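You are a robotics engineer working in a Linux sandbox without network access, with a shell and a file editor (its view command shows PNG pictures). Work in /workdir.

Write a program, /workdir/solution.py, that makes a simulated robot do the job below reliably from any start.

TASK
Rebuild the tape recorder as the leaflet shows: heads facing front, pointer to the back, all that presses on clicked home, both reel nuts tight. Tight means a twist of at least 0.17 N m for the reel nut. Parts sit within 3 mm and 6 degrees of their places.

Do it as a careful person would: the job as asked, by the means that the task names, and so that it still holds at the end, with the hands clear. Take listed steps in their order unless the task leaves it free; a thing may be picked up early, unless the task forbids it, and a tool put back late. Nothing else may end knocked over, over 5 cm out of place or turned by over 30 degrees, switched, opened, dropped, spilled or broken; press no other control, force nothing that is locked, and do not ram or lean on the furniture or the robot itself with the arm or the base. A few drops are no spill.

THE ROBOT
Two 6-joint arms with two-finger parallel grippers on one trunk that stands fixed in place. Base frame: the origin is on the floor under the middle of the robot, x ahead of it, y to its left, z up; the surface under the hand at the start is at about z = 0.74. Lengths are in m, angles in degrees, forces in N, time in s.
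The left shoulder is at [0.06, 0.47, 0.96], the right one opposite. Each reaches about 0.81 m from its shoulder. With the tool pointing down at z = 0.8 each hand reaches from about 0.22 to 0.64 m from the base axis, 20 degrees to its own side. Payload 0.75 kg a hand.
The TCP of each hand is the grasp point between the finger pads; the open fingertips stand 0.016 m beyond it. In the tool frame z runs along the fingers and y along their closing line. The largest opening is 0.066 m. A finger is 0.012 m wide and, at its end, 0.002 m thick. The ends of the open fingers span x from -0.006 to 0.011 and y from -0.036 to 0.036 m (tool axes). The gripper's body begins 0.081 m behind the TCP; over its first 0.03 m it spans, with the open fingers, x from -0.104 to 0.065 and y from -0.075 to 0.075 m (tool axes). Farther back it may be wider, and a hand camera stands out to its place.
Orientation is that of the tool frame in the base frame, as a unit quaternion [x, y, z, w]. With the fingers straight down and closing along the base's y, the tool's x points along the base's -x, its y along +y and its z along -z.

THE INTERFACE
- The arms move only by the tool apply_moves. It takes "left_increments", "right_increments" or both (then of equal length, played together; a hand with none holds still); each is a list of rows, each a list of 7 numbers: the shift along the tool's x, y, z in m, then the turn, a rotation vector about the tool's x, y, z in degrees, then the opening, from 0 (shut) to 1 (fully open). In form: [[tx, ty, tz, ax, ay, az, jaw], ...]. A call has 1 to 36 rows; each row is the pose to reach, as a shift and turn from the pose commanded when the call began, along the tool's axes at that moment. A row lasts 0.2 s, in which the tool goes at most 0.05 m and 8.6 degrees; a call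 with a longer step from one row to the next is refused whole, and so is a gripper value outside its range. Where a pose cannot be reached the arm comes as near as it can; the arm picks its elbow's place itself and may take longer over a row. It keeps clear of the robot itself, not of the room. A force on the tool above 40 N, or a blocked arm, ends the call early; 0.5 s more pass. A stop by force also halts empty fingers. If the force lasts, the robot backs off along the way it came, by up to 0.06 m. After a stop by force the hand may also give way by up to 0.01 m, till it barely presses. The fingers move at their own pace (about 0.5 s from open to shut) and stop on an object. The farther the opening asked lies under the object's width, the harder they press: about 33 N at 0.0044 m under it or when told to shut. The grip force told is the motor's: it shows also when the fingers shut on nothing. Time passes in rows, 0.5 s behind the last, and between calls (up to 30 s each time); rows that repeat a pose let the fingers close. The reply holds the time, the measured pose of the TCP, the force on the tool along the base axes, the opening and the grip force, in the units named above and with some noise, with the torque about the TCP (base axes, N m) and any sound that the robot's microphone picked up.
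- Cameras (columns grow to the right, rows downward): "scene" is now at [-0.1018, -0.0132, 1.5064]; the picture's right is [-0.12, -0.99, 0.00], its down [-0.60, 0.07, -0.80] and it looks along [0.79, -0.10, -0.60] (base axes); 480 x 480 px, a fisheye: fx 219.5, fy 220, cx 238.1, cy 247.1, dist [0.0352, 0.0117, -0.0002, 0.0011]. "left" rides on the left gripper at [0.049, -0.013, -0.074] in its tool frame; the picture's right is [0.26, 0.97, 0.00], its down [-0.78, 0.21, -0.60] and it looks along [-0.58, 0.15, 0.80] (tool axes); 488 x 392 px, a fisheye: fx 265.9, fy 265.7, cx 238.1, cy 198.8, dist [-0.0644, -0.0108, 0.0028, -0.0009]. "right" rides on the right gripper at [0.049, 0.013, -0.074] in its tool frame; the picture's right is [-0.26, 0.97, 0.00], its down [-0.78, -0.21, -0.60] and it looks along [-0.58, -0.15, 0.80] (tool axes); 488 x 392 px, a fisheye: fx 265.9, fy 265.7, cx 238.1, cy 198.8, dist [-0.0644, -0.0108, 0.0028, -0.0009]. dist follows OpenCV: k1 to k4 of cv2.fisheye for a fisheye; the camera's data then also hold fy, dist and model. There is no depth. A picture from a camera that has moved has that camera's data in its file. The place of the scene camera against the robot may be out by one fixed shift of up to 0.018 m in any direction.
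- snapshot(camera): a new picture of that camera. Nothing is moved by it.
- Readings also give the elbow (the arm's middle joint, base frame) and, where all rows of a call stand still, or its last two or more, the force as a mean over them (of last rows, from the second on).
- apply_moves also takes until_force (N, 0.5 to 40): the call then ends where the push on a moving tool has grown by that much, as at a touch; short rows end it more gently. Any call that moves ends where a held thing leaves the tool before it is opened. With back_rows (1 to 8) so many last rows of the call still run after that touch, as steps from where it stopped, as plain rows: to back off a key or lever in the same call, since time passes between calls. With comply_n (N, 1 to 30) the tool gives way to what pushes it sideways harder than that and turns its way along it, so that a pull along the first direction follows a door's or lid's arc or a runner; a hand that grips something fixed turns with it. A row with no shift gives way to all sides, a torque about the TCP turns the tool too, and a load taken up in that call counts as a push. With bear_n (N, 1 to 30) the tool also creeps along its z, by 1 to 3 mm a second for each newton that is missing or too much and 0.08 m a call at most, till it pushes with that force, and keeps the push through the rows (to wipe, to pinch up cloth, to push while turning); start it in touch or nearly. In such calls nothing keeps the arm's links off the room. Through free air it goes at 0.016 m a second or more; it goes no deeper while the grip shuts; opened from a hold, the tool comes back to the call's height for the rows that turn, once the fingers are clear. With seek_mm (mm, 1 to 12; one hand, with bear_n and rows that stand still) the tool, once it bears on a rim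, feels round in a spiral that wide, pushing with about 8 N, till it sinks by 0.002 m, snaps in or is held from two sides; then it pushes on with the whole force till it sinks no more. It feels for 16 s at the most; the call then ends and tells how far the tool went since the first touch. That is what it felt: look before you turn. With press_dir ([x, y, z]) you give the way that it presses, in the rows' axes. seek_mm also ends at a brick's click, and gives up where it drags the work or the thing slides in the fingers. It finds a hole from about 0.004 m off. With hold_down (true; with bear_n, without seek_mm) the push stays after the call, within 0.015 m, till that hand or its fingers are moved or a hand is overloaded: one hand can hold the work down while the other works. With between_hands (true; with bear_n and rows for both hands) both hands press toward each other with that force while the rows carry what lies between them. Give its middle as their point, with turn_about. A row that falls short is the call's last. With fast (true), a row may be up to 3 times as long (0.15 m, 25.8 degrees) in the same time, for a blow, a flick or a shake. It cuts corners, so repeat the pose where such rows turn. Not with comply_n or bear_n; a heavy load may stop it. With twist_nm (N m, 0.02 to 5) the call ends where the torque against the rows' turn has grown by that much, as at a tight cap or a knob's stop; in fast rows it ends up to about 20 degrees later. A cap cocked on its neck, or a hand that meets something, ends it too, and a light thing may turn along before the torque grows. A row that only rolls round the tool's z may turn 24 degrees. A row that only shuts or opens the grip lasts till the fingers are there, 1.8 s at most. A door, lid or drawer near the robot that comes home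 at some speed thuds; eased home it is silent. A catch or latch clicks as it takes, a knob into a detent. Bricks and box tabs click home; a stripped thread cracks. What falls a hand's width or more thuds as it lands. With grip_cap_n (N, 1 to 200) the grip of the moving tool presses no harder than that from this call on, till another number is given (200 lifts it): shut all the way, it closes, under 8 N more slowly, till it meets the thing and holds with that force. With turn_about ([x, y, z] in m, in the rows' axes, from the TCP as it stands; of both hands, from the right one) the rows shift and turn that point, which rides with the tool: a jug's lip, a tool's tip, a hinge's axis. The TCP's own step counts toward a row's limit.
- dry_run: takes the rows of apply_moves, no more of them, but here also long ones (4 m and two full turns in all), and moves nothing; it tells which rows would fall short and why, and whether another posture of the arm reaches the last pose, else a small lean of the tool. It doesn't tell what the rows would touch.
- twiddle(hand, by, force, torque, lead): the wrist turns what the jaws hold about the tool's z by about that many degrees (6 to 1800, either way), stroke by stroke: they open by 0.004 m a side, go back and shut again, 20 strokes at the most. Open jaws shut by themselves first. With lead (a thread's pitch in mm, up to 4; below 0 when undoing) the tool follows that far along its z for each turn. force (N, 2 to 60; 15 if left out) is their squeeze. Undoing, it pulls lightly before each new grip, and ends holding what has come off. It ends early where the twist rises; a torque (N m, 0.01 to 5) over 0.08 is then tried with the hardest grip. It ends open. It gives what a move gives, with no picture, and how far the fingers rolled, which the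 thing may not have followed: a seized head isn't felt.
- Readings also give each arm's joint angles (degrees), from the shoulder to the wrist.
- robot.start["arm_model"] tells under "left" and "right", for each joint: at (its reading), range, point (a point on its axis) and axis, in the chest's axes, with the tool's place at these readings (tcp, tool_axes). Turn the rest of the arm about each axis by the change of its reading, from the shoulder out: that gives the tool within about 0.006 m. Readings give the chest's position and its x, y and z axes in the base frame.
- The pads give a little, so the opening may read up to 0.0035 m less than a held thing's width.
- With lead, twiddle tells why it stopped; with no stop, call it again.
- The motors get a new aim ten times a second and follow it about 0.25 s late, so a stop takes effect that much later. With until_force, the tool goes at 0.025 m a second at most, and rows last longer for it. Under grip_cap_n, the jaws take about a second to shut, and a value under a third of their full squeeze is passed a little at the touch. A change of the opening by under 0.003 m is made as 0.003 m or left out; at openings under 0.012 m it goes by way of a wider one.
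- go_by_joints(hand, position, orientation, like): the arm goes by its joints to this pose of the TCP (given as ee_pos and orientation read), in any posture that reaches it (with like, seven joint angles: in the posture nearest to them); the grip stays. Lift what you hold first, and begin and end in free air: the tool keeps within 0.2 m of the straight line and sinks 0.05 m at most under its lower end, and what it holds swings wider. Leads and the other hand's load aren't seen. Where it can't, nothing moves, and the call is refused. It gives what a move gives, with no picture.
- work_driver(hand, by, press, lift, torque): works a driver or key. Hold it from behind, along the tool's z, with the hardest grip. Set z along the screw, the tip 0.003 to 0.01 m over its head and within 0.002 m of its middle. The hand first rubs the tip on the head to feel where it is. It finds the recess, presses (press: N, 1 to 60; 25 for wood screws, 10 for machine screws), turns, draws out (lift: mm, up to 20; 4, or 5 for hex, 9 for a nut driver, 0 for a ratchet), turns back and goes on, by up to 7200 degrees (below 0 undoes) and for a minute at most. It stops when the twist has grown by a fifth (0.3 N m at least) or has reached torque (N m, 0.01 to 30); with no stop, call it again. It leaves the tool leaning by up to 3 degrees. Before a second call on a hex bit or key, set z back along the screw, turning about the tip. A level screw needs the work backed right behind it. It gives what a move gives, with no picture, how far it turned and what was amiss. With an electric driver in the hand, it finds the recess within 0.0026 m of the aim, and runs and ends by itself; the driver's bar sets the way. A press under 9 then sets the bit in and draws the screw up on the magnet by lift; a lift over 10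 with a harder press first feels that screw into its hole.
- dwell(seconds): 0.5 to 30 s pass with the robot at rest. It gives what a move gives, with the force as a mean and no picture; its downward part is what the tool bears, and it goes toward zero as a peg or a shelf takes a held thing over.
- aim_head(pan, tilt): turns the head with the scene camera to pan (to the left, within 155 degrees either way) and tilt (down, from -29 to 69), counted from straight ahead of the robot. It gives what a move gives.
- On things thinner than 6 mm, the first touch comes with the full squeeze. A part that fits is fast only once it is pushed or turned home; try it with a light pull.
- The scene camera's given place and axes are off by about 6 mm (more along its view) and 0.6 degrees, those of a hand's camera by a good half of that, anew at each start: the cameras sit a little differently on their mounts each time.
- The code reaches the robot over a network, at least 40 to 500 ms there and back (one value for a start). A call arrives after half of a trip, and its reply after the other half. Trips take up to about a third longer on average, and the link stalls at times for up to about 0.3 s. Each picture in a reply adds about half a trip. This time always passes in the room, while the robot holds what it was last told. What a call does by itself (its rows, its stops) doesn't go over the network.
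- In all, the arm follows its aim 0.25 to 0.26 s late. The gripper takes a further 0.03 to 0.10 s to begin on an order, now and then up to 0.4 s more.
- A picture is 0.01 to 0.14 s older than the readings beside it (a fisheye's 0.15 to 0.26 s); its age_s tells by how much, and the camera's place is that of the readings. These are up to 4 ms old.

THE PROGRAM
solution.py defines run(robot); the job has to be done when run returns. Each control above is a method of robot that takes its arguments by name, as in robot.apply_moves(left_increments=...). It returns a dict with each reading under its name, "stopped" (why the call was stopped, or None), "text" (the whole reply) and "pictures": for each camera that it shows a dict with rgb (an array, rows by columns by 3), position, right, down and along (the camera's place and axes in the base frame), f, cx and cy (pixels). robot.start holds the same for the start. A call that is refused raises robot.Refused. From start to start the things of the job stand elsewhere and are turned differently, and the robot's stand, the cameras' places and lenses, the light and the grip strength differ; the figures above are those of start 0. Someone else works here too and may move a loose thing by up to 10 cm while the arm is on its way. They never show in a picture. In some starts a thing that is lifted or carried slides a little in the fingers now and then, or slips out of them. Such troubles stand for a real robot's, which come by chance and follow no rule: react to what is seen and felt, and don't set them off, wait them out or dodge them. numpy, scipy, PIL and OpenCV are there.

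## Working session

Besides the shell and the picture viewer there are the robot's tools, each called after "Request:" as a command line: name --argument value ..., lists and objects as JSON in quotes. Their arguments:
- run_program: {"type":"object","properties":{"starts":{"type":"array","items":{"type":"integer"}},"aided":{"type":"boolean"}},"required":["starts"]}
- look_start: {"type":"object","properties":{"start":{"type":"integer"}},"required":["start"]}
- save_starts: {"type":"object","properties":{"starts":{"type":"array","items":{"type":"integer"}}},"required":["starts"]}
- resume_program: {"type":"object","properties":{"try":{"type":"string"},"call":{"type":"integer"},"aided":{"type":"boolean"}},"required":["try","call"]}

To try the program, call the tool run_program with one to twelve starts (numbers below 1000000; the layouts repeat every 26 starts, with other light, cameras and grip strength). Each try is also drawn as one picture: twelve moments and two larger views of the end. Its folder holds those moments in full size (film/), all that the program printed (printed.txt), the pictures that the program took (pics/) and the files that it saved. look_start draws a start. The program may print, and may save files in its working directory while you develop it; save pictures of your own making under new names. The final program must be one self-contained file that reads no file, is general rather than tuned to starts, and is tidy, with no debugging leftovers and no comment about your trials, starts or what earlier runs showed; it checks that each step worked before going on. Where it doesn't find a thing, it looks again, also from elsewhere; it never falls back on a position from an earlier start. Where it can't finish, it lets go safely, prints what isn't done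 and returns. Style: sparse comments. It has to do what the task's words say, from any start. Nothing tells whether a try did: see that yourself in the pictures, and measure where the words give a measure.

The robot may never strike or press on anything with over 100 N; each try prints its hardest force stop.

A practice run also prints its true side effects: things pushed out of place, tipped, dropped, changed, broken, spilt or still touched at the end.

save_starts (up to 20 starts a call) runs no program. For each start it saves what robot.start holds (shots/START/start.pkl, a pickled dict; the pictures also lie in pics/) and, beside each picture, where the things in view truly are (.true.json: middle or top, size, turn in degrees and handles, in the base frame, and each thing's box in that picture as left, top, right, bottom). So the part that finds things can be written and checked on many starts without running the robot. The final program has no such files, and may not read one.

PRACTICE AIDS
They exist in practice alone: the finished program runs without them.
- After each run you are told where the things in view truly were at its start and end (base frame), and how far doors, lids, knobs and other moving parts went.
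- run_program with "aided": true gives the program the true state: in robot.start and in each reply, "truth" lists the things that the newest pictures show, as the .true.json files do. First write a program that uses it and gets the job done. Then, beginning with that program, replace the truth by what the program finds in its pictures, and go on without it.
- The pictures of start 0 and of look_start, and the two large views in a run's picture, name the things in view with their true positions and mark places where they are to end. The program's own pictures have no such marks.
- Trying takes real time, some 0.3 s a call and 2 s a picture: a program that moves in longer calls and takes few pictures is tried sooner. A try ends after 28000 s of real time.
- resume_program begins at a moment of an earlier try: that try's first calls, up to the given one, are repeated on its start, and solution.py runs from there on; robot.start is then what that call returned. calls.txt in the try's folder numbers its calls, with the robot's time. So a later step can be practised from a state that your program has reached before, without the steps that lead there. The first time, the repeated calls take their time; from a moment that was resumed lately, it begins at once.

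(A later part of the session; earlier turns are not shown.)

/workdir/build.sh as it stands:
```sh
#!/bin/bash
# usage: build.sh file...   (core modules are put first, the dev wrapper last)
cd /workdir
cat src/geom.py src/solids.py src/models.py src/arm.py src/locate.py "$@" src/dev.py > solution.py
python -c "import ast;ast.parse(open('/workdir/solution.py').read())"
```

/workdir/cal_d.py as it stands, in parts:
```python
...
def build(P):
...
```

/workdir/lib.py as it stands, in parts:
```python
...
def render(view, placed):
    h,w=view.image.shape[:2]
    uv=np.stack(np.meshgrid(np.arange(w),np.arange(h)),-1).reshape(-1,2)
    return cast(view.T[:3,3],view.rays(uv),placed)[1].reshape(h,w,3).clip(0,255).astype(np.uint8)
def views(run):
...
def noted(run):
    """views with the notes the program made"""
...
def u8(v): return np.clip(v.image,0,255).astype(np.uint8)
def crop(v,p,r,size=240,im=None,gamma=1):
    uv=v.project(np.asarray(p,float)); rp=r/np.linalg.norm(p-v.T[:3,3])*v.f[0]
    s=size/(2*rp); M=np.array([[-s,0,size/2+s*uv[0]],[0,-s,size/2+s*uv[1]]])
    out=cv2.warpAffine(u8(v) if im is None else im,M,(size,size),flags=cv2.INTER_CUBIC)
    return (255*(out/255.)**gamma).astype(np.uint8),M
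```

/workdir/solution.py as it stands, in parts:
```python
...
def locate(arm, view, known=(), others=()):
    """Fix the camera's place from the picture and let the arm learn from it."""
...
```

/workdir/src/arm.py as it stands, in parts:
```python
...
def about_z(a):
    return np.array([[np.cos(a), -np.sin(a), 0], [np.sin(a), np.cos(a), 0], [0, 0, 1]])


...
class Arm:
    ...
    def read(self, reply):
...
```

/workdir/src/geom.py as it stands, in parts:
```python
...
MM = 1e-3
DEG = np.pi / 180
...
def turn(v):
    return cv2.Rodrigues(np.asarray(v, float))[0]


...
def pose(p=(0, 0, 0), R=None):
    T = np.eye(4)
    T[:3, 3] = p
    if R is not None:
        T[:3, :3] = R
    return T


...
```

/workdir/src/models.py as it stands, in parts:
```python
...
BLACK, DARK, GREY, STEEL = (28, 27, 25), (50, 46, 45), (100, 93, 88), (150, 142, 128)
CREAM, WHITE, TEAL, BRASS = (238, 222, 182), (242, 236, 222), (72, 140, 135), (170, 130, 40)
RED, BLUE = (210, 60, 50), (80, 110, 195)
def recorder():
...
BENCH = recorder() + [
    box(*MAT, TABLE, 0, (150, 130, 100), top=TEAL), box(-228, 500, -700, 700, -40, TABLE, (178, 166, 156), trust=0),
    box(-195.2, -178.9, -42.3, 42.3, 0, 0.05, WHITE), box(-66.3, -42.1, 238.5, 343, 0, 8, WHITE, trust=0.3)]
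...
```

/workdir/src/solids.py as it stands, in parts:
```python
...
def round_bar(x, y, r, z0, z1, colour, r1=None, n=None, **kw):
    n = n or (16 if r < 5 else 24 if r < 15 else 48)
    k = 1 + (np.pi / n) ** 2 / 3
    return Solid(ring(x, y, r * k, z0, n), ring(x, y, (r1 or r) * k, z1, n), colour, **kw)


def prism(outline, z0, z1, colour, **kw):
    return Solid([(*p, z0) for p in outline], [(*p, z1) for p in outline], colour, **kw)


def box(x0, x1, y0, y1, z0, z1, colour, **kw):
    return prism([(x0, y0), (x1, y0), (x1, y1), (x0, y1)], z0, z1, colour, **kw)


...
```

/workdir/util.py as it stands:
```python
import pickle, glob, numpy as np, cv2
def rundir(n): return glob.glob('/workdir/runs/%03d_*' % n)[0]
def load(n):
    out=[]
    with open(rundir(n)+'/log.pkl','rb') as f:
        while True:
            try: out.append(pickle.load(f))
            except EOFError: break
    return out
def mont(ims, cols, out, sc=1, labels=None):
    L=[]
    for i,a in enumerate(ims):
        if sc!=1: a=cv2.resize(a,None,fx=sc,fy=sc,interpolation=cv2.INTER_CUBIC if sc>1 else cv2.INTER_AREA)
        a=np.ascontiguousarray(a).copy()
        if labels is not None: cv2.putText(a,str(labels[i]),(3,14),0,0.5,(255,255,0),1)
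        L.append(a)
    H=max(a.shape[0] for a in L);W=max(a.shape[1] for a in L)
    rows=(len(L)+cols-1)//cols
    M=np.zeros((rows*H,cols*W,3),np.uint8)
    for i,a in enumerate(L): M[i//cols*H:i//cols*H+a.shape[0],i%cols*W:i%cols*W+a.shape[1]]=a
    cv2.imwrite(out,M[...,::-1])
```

View /workdir/v/a.png

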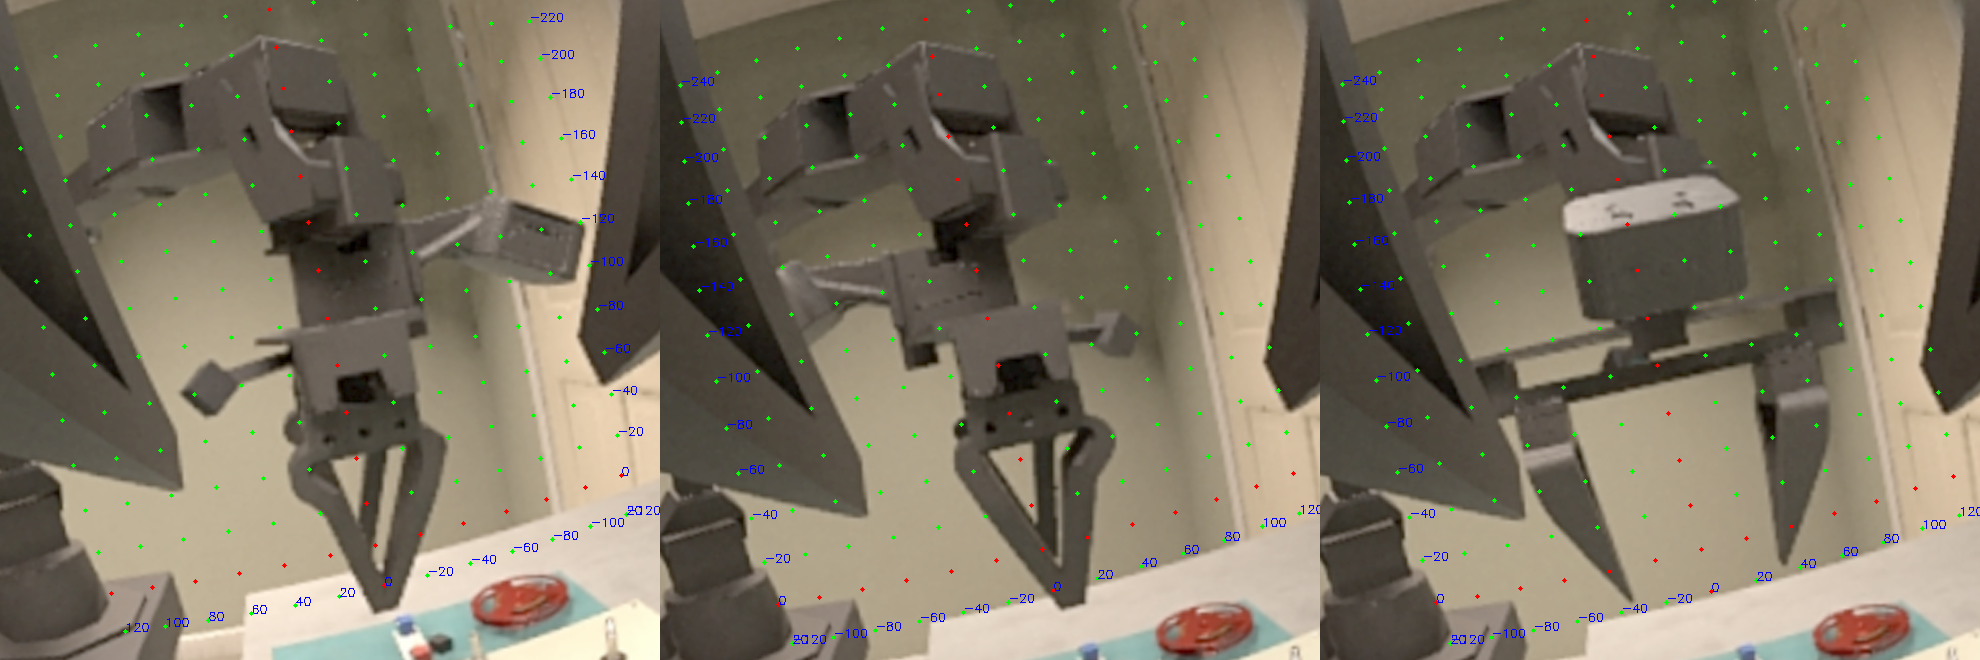

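```bash
cd /workdir
python - <<'EOF'
from lib import *
O=np.array([0.4765, 0.125, 0.751])
P=dict(guide=(0.326, 0.126, 0.758),knob=(0.264, 0.064, 0.751),cap=(0.311, 0.014, 0.756),nut=(0.332, -0.095, 0.758),pinch=(0.386, -0.134, 0.758))
ims=[];labs=[]
for v in noted(5):
    if v.label in P:
        ims.append(crop(v,np.array(P[v.label])-O,.022,320,gamma=.7)[0]);labs.append(f'{v.n} {v.label}')
mont(ims,6,'v/a.png',1,labs)
P=dict(cover=(0.291, 0.285, 0.758),heads=(0.43, 0.415, 0.766),red=(0.542, 0.443, 0.765),platform=(0.305, -0.246, 0.757),silver=(0.543, -0.193, 0.765))
ims=[];labs=[]
for v in noted(5):
    if v.label in P:
        ims.append(crop(v,np.array(P[v.label])-O,.04 if v.label=='platform' else .065,390,gamma=.7)[0]);labs.append(f'{v.n} {v.label}')
mont(ims,5,'v/b.png',1,labs)
EOF
```

```text
(no output)
```

View /workdir/v/a.png

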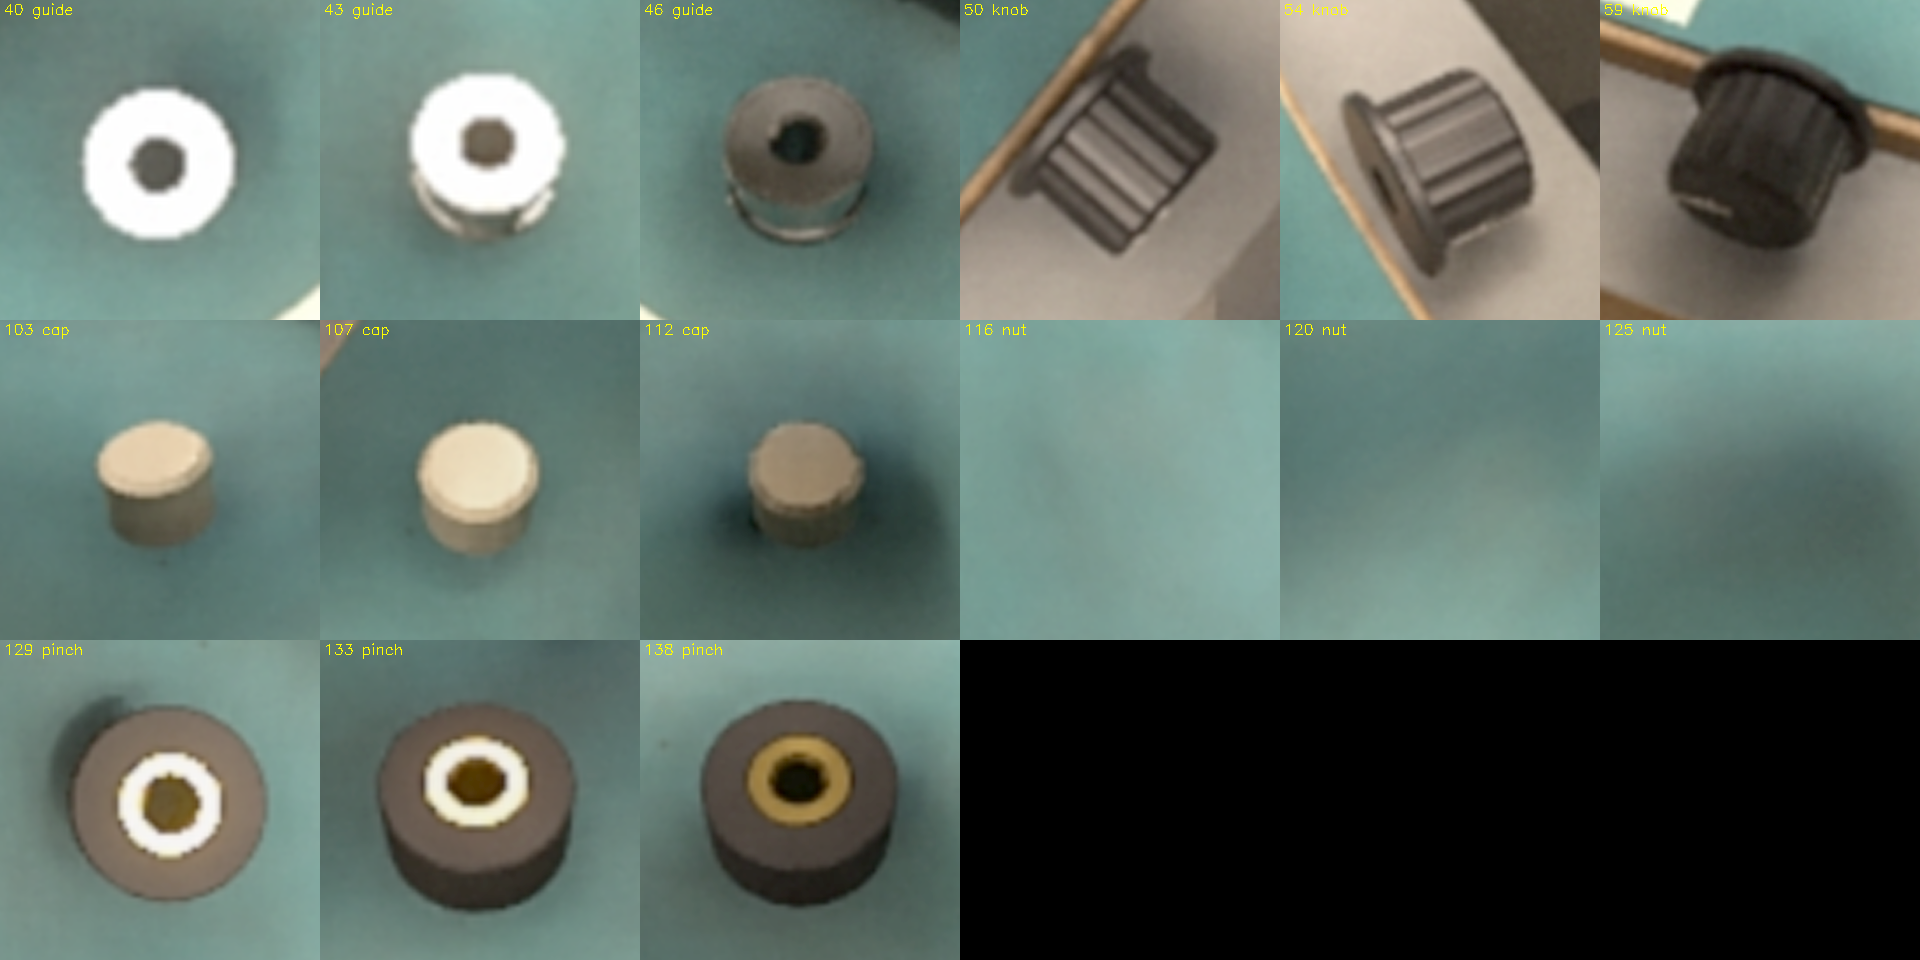

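View /workdir/v/b.png

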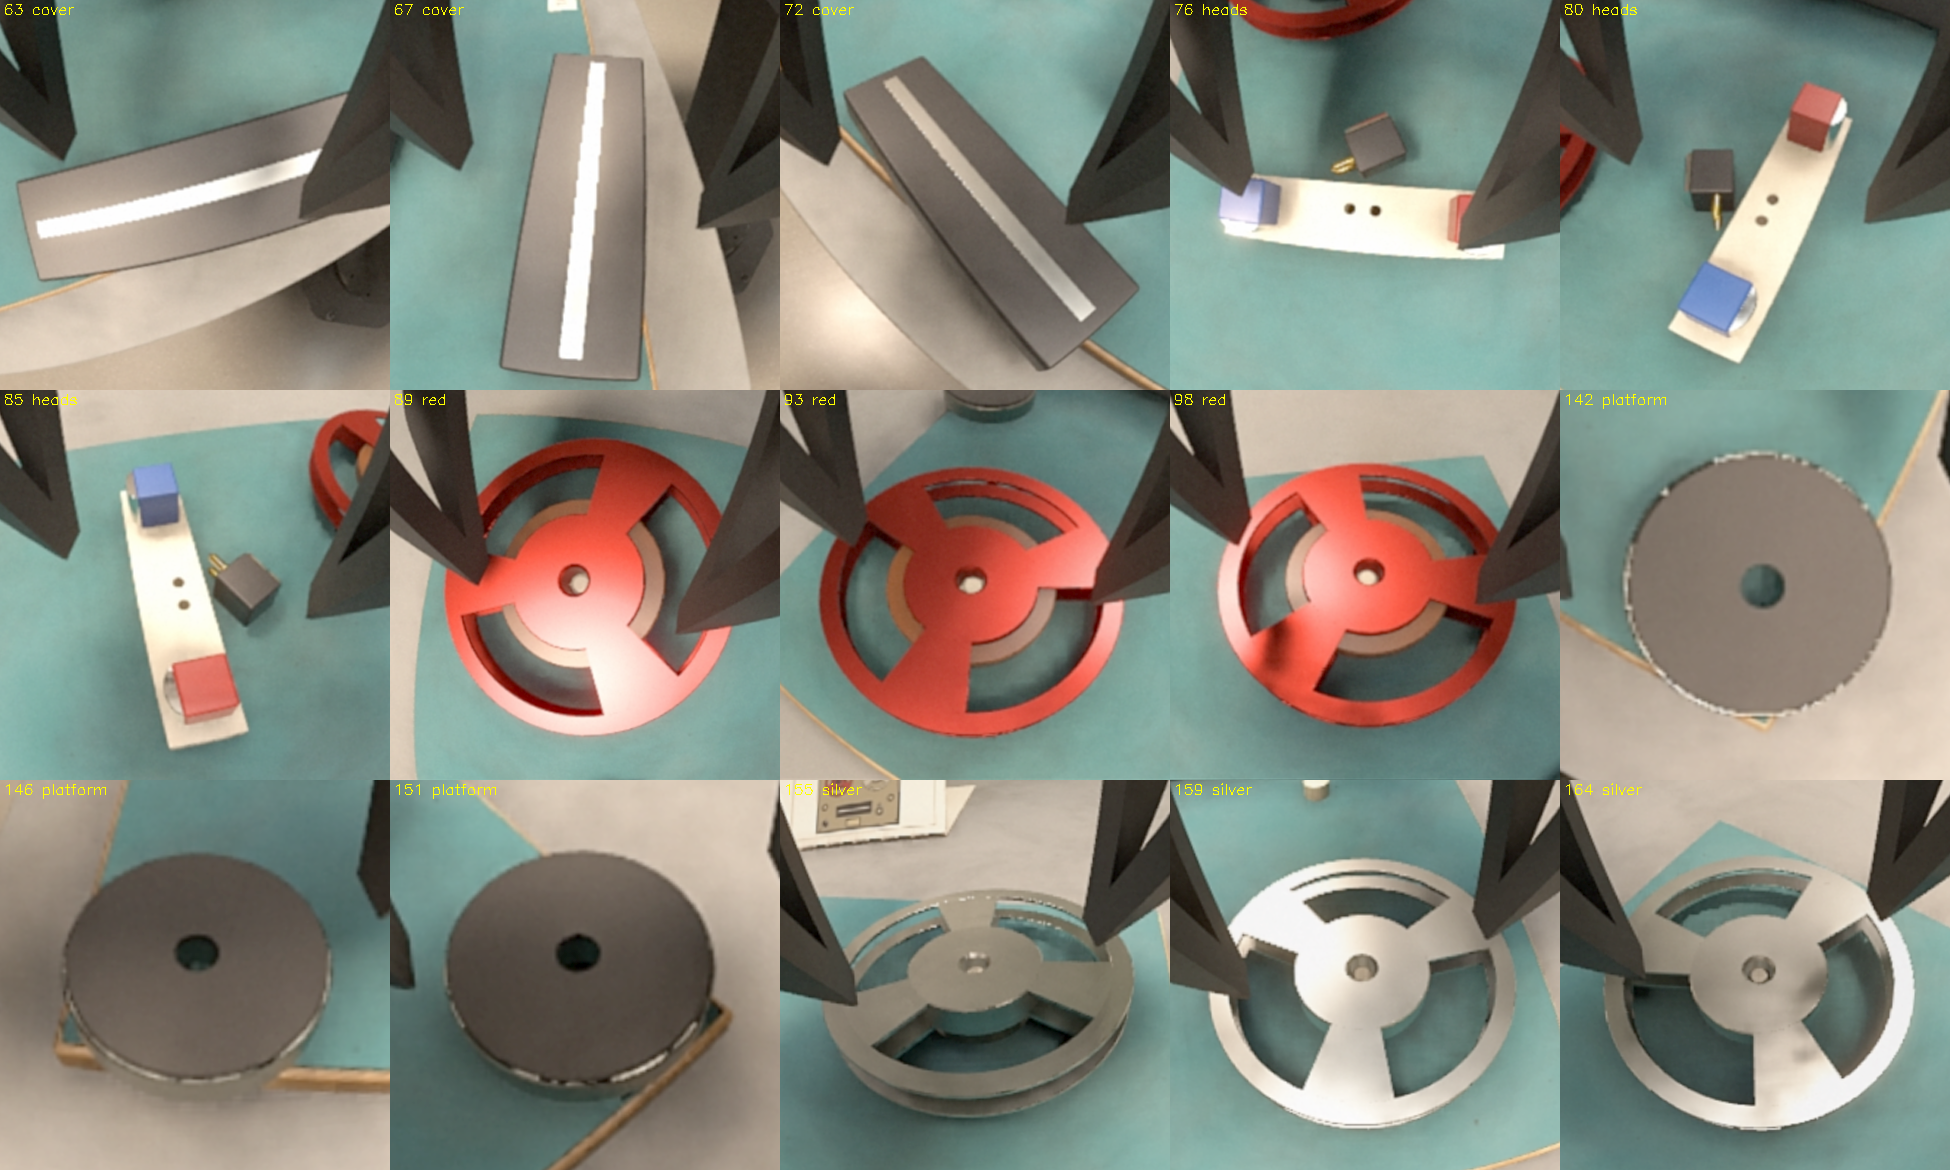

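```bash
cd /workdir && python - <<'EOF'
from lib import *
last=None
for v in noted(5):
    t=v.truth
    t=t['things'] if isinstance(t,dict) else t
    s=[tuple(k['centre']) for k in t if 'nut' in k['name']]
    if s!=last: print(v.n,v.label,v.read['t'],s)
    last=s
print(v.truth if not isinstance(v.truth,list) else v.truth[-4:])
print(load(5)[0][3]['arm_model']['left']['range'])
for n,name,kw,res in load(5):
    if n==41 and name=='apply_moves': print(res['text'][700:])
ims=[];
for v in noted(5):
    if v.n in (17,23,116,120,125,133): ims.append(u8(v)[::-1,::-1])
mont(ims,3,'v/a.png',1.3)
EOF
```

```text
2 home 4.4 [(0.332, -0.095, 0.758), (0.332, -0.157, 0.758)]
17 cal 33.8 [(0.332, -0.095, 0.758)]
23 cal 44.8 [(0.332, -0.095, 0.758), (0.332, -0.157, 0.758)]
26 gripper 56.7 []
43 guide 97.8 [(0.332, -0.095, 0.758)]
46 guide 106.8 []
50 knob 115.7 [(0.332, -0.095, 0.758), (0.332, -0.157, 0.758)]
54 knob 123.3 [(0.332, -0.157, 0.758)]
63 cover 144.3 []
67 cover 151.9 [(0.332, -0.095, 0.758), (0.332, -0.157, 0.758)]
72 cover 164.3 []
103 cap 231.8 [(0.332, -0.095, 0.758)]
112 cap 250.6 [(0.332, -0.157, 0.758)]
116 nut 259.4 [(0.391, -0.079, 0.758), (0.332, -0.157, 0.758)]
133 pinch 294.6 [(0.391, -0.079, 0.758)]
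138 pinch 306.3 [(0.391, -0.079, 0.758), (0.332, -0.157, 0.758)]
146 platform 322.2 [(0.332, -0.157, 0.758)]
151 platform 334.4 [(0.391, -0.079, 0.758), (0.332, -0.157, 0.758)]
155 silver 343.5 []
159 silver 350.6 [(0.391, -0.079, 0.758)]
164 silver 362.0 []
[{'name': 'speed knob', 'centre': [0.264, 0.064, 0.751], 'size': [0.022, 0.022, 0.018], 'yaw': 87.0, 'tilt': 90, 'foot_top_z': [0.738, 0.764]}, {'name': 'tape recorder deck', 'centre': [0.477, 0.125, 0.803], 'size': [0.29, 0.23, 0.104], 'yaw': -90.0, 'tilt': 0, 'foot_top_z': [0.751, 0.855]}, {'name': 'teal job board', 'centre': [0.447, 0.125, 0.753], 'size': [0.78, 0.34, 0.027], 'yaw': -90.0, 'tilt': 0, 'foot_top_z': [0.74, 0.767]}, {'name': 'tape recorder leaflet', 'centre': [0.803, 0.114, 0.873], 'size': [0.42, 0.193, 0.265], 'yaw': -82.0, 'tilt': 0, 'foot_top_z': [0.74, 1.005]}]
[[-175.0, 175.0], [-104.0, 70.0], [0.0, 0.0], [2.0, 178.0], [-175.0, 175.0], [-105.0, 126.0], [-175.0, 175.0]]
, 0.9602]
chest axes: [[1.0, -0.0001, 0.0], [0.0001, 1.0, 0.0], [0.0, 0.0, 1.0]]
head pan, tilt: [-7.2, 37.0]
stops so far: 1, the hardest at 48 N
stopped in row 7 (left hand): the force on the tool passed its limit at 48 N (the readings are from after the stop); the commanded pose is now the measured one
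```

View /workdir/v/a.png

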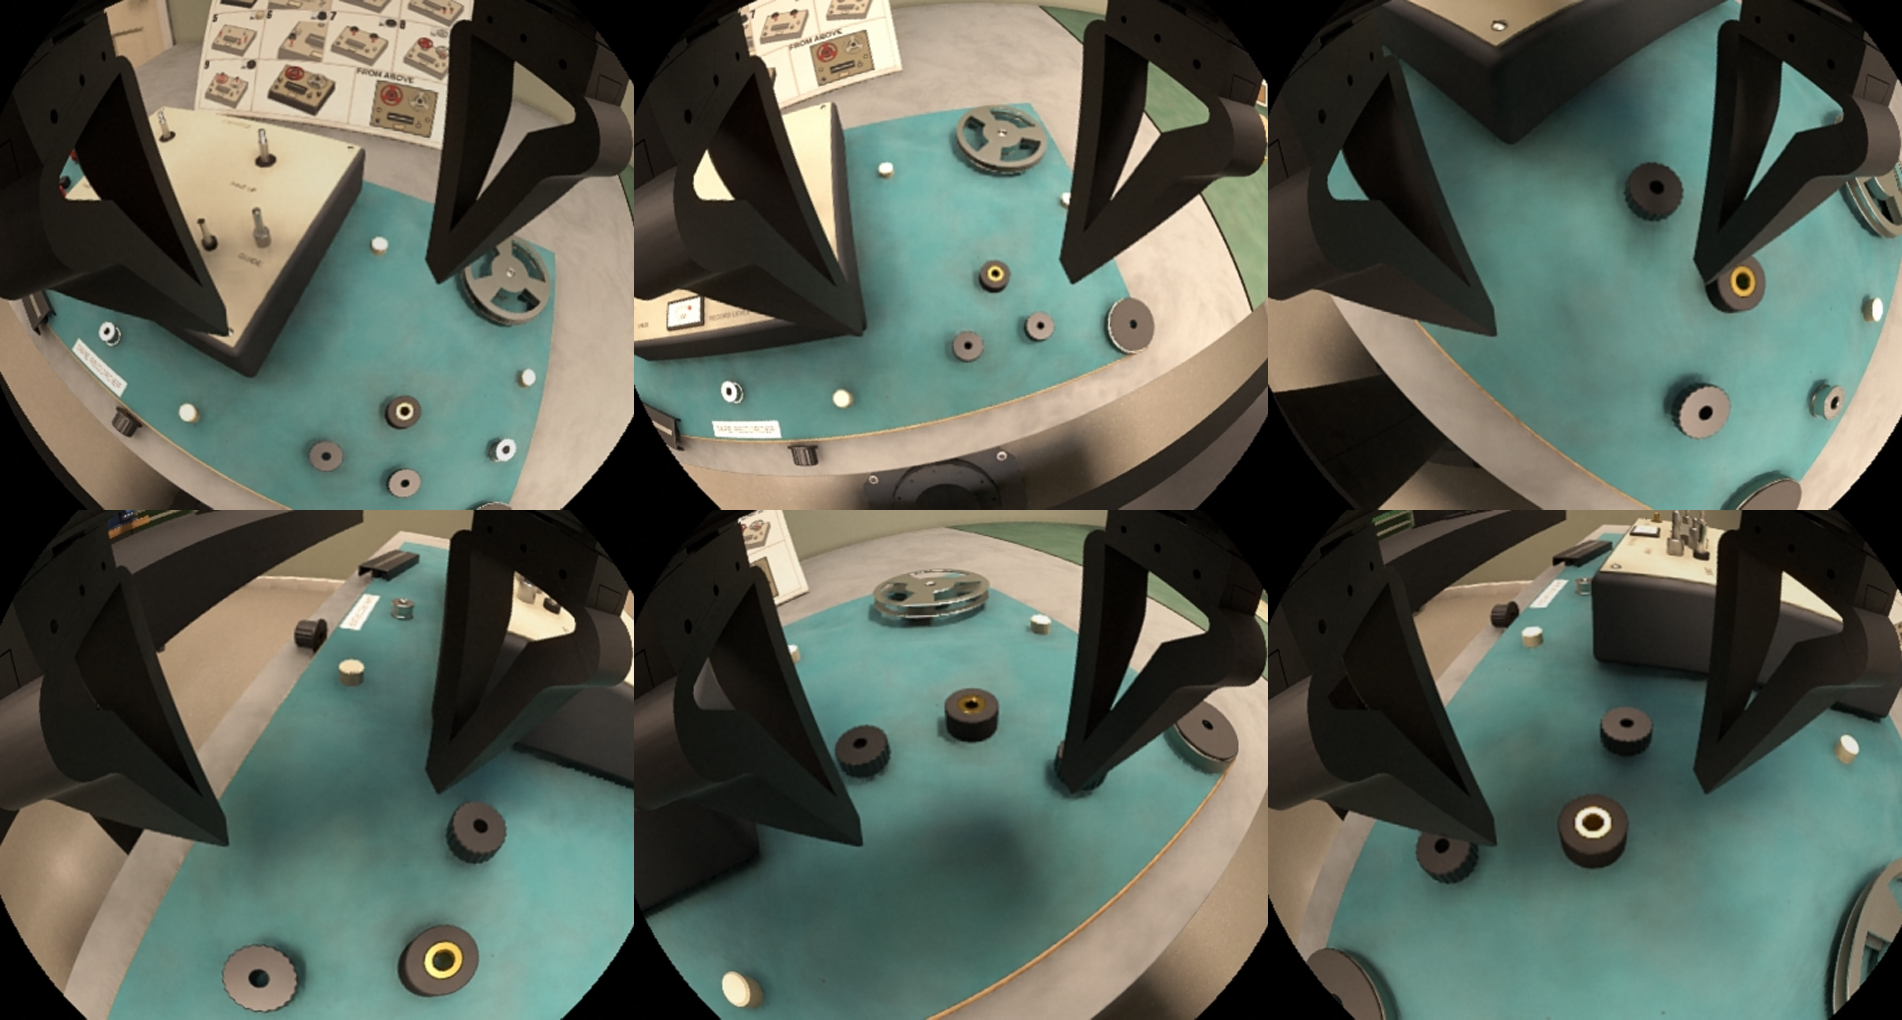

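```bash
cd /workdir && cat ba.py && sed -n 1,200p cal_d3.py; python - <<'EOF'
from lib import *
O=np.array([0.4765, 0.125, 0.751])
V={v.n:v for v in noted(5)}
ims=[];labs=[]
for n,p,r in [(116,(.391,-.079,.758),.022),(120,(.391,-.079,.758),.022),(120,(.332,-.157,.758),.022),(125,(.391,-.079,.758),.022),(133,(.391,-.079,.758),.022),(120,(.326,.126,.758),.025),
              (76,(.447,.417,.759),.022),(80,(.447,.417,.759),.022),(85,(.447,.417,.759),.022),(80,(.422,.377,.766),.022),(85,(.422,.377,.766),.022),(80,(.422,.453,.766),.022),
              (120,(.291,.285,.758),.06),(46,(.291,.285,.758),.06),(54,(.291,.285,.758),.06),(125,(.543,-.193,.765),.06),(125,(.305,-.246,.757),.04),(93,(.603,.327,.757),.04)]:
    ims.append(crop(V[n],np.array(p)-O,r,320,gamma=.7)[0]);labs.append(n)
mont(ims,6,'v/a.png',1,labs)
EOF
```

```text
from lib import *
def bundle(build, P, obs, free, iters, psig=3.0, verbose=True):
    """obs: list of (group, view, fn(model)->(sought,others)); group dict: K (stiffness), T0, T; view.T=group T. Params in mm."""
    P0=dict(P)
    for reach,width in iters:
        M=build(P);Ms=[build({**P,k:P[k]+.01}) for k in free]
        groups=[];[groups.append(o[0]) for o in obs if not any(o[0] is g for g in groups)]
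        n=len(free);N=n+6*len(groups);rows=[]
        for g,v,fn in obs:
            v.T=g['T'];s,o=fn(M);e=Edges(v,s,o+v.carried(),reach);v.e=e
            Jc=-e.slopes(v.T[:3,3]);Jp=np.zeros((len(e.uv),n))
            def pts(s):
                out=np.zeros((len(e.uv),3))
                for k,j in np.unique(e.source[:,:2],axis=0):
                    m=(e.source[:,0]==k)&(e.source[:,1]==j);so=s[k][0][j];en=apply(s[k][1],so.points)[so.ends[e.source[m,2]]]
                    out[m]=en[:,0]+(en[:,1]-en[:,0])*e.part[m,None]
                return out
            for i,m in enumerate(Ms): Jp[:,i]=(-Jc[:,:3]*(pts(fn(m)[0])-e.points)).sum(1)/.01
            gi=[i for i,x in enumerate(groups) if x is g][0]
            rows.append((e,np.c_[Jp,Jc],np.r_[np.arange(n),n+6*gi+np.arange(6)]))
        d=np.zeros(N)
        for w in [width,width*.7,width*.5,width*.5]:
            H=np.zeros((N,N));b=np.zeros(N)
            H[:n,:n]=np.eye(n)/psig**2;b[:n]=[(P0[k]-P[k])/psig**2 for k in free]
            for i,g in enumerate(groups):
                s=slice(n+6*i,n+6*i+6);H[s,s]+=g['K'];b[s]+=g['K']@gap(g['T'],g['T0'])
            for e,J,ix in rows:
                aim,wt=e.pull(J@d[ix],w);wt=wt/max(1,(w/2)**2);H[np.ix_(ix,ix)]+=J.T@(J*wt[:,None]);b[ix]+=J.T@(wt*aim)
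            d=np.linalg.solve(H,b)
        for i,k in enumerate(free): P[k]+=d[i]
        for i,g in enumerate(groups): g['T']=nudged(g['T'],d[n+6*i:n+6*i+6])
        if verbose: print('support %.2f'%(sum(e.support() for e,_,_ in rows)/sum(e.weight.sum() for e,_,_ in rows)),end=' ')
    sd=np.sqrt(np.diag(np.linalg.inv(H)))
    print('\n',' '.join('%s=%.2f(%.2f)'%(k,P[k],sd[i]) for i,k in enumerate(free)))
    for g,v,fn in obs: v.T=g['T']
    return P
from cal_d import *
P,G=pickle.load(open('deck2.pkl','rb'))
G.pop(184)
P.update(px=110,py=140,sy=68,gy=116,ry1=344,vh2=10.5,vw2=22,vz=4.5,vz2=4.8,scr=2.8,scz=.5)
V=views(4);obs=[]
import cal_d
def b2(P):
    s=build(P)
    for x in s[-4:]: x.trust=0
    return s
for n,g in G.items():
    v=V[n];ride(v,GM[(0,v.name)]);g['K']=spring(50,10);obs.append((g,v,lambda M:([(M,np.eye(4))],[])))
P=bundle(b2,P,obs,[k for k in P if k not in('px','py','sy','gy','pr27','pr11','vz2','scz')],[(6,3),(5,2.5),(4,2),(3,1.5),(3,1.5)],psig=2)
pickle.dump((P,G),open('deck3.pkl','wb'))
```

View /workdir/v/a.png

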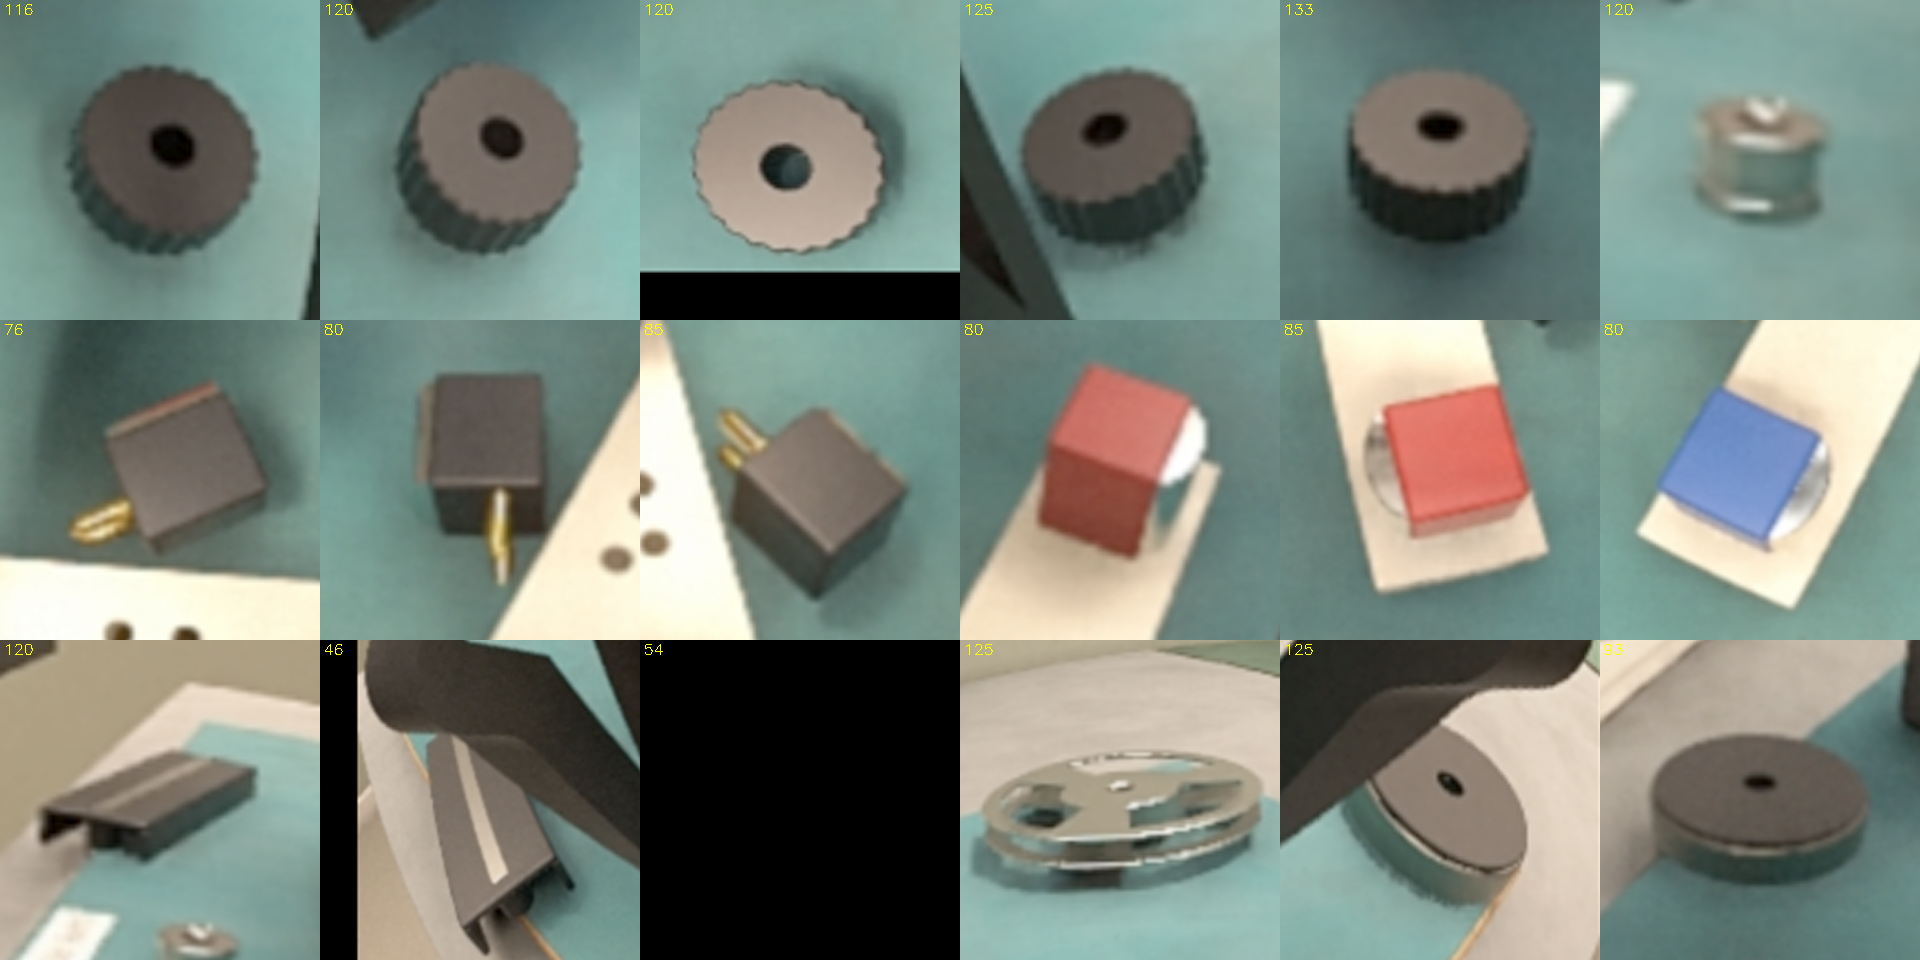

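```bash
cd /workdir && cat > cal_p.py <<'EOF'
from ba import *
import sys
O=np.array([476.5,125,751])
def disc(r,z,col,**k): return round_bar(0,0,r,z-.02,z+.02,col,**k)
def sector(r0,r1,a0,a1,z0,z1,col,**k):
    return prism([(r0*np.cos(a0),r0*np.sin(a0)),(r1*np.cos(a0),r1*np.sin(a0)),(r1*np.cos(a1),r1*np.sin(a1)),(r0*np.cos(a1),r0*np.sin(a1))],z0,z1,col,**k)
DG=(85,75,72)
def parts(P):
    M={}
    M['guide']=[round_bar(0,0,P['g_r'],0,P['g_t'],STEEL,shiny=True),round_bar(0,0,P['g_r'],P['g_h']-P['g_t'],P['g_h'],STEEL,shiny=True),round_bar(0,0,P['g_c'],0,P['g_h']-.1,STEEL,shiny=True),disc(P['g_o'],P['g_h'],BLACK)]
    M['pinch']=[round_bar(0,0,P['p_r'],0,P['p_h'],DARK,top=DG),disc(P['p_b'],P['p_h'],(220,190,100)),disc(P['p_o'],P['p_h']+.04,BLACK)]
    M['cap']=[round_bar(0,0,P['c_r'],0,P['c_z'],CREAM),round_bar(0,0,P['c_R'],P['c_z'],P['c_h'],CREAM)]
    M['knob']=[round_bar(0,0,P['k_R'],0,P['k_t'],DARK),round_bar(0,0,P['k_r'],P['k_t'],P['k_h'],DARK,r1=P['k_r1'])]
    M['nut']=[round_bar(0,0,P['n_r'],0,P['n_h'],DARK,top=DG),disc(P['n_o'],P['n_h'],(10,10,10))]
    M['platform']=[round_bar(0,0,P['f_R'],0,P['f_z'],STEEL,shiny=True),round_bar(0,0,P['f_r'],P['f_z'],P['f_h'],DARK,top=DG),disc(P['f_o'],P['f_h'],(10,10,10))]
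    M['cover']=[box(-P['v_w'],P['v_w'],-P['v_l'],P['v_l'],P['v_h']-2,P['v_h'],DARK,top=DG),box(-P['v_w'],-P['v_w']+2,-P['v_l'],P['v_l'],0,P['v_h']-2,DARK),box(P['v_w']-2,P['v_w'],-P['v_l'],P['v_l'],0,P['v_h']-2,DARK),
                box(P['v_s0'],P['v_s1'],-P['v_sl'],P['v_sl'],P['v_h'],P['v_h']+.3,WHITE)]
    for n,c in (('black',(60,56,55)),('red',RED),('blue',BLUE)):
        a=np.linspace(-1,1,7)
        M[n]=[box(P['h_f'],P['h_b'],-P['h_w'],P['h_w'],0,P['h_h'],c),prism([(P['h_f']-P['h_u']*(1-t*t),P['h_v']*t) for t in a],P['h_z0'],P['h_z1'],STEEL,shiny=True)]+[round_bar(0,y,P['h_p'],-P['h_l'],0,(220,180,80),shiny=True) for y in(-P['h_y'],P['h_y'])]
    for n,c,sh in (('reel1',(200,50,40),False),('reel2',STEEL,True)):
        s=[round_bar(0,0,P['r_c'],0,P['r_h'],c,shiny=sh),disc(P['r_o'],P['r_h'],BLACK)]
        for z0,z1 in((0,P['r_t']),(P['r_h']-P['r_t'],P['r_h'])):
            for k in range(30): s.append(sector(P['r_i'],P['r_R'],k*np.pi/15,(k+1)*np.pi/15,z0,z1,c))
            for k in range(3): s.append(sector(P['r_c']-2,P['r_i']+3,k*2*np.pi/3-P['r_a']*DEG,k*2*np.pi/3+P['r_a']*DEG,z0,z1,c))
        if not sh: s.append(round_bar(0,0,P['r_tape'],P['r_t'],P['r_h']-P['r_t'],(150,100,60)))
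        M[n]=s
    return M
P=dict(g_r=9.5,g_t=1.5,g_h=14,g_c=8.5,g_o=3.4,p_r=12.5,p_h=14,p_b=6.3,p_o=3.4,c_r=7,c_R=7.5,c_z=9,c_h=11,k_R=13,k_t=2,k_r=10.5,k_r1=10,k_h=18,n_r=12.3,n_h=13,n_o=3,
  f_R=27,f_z=10,f_r=26,f_h=12,f_o=4.4,v_w=19,v_l=62,v_h=15,v_s0=-3.5,v_s1=3.5,v_sl=56,h_f=-9,h_b=6,h_w=8,h_h=18,h_u=4,h_v=7,h_z0=1,h_z1=17,h_p=1.2,h_l=9,h_y=4.5,
  r_c=22,r_h=11,r_o=4.6,r_t=1.5,r_i=43,r_R=50.5,r_a=20,r_tape=29,D=68,TB=-11,m0=-197.7,m1=138,m2=388.5)
I=[('guide',326,126,0,0),('guide',378,-230,0,0),('pinch',386,-134,0,0),('platform',603,327,0,0),('platform',305,-246,0,0),('reel1',542,443,9,-110),('reel2',543,-193,9,-70),
   ('black',447,417,0,32),('red',422,377,10,0),('blue',422,453,10,0),('cover',291,285,0,-11),('cap',527,-61,0,0),('cap',311,14,0,0),('cap',448,-236,0,0),('knob',264,64,0,87),('nut',332,-157,0,0),('nut',391,-79,0,0)]
for i,(n,x,y,z,a) in enumerate(I): P.update({f'x{i}':x-O[0],f'y{i}':y-O[1],f'a{i}':a})
P.update(zr=9,zh=10)
def build(P):
    import lib
    lib.DECK=P['D']
    b=lib.recorder()+[box(P['m0'],P['m1'],-P['m2'],P['m2'],P['TB'],0,(150,130,100),top=TEAL)]+BENCH[-3:]
    M=parts(P);out=[(b,np.eye(4))]
    for i,(n,x,y,z,a) in enumerate(I):
        T=pose(np.array([P[f'x{i}'],P[f'y{i}'],P['zr'] if 'reel' in n else P['zh'] if n in('red','blue') else 0])*MM,about_z(P[f'a{i}']*DEG))
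        if n=='knob': T=T@pose([0,0,(P['TB']+11)*MM],turn(X*np.pi/2))@pose([0,0,-.009])
        if n=='black': T=T@pose([0,0,P['h_w']*MM],about_z(np.pi/2)@turn(X*np.pi/2))@pose([.003,0,-.0045])
        out.append((M[n],T))
    return out
if __name__=='__main__':
    V={v.n:v for v in noted(5)};B=build(P);ims=[]
    for n,i,r in [(54,14,.025),(59,14,.025),(80,7,.025),(76,7,.025),(80,8,.025),(89,5,.07),(159,6,.07),(67,10,.07)]:
        v=V[n];p=B[i+1][1][:3,3]
        ims+=[crop(v,p,r,240)[0],crop(v,p,r,240,render(v,B))[0]]
    mont(ims,8,'v/a.png')
EOF
python cal_p.py
```

```text
(no output)
```

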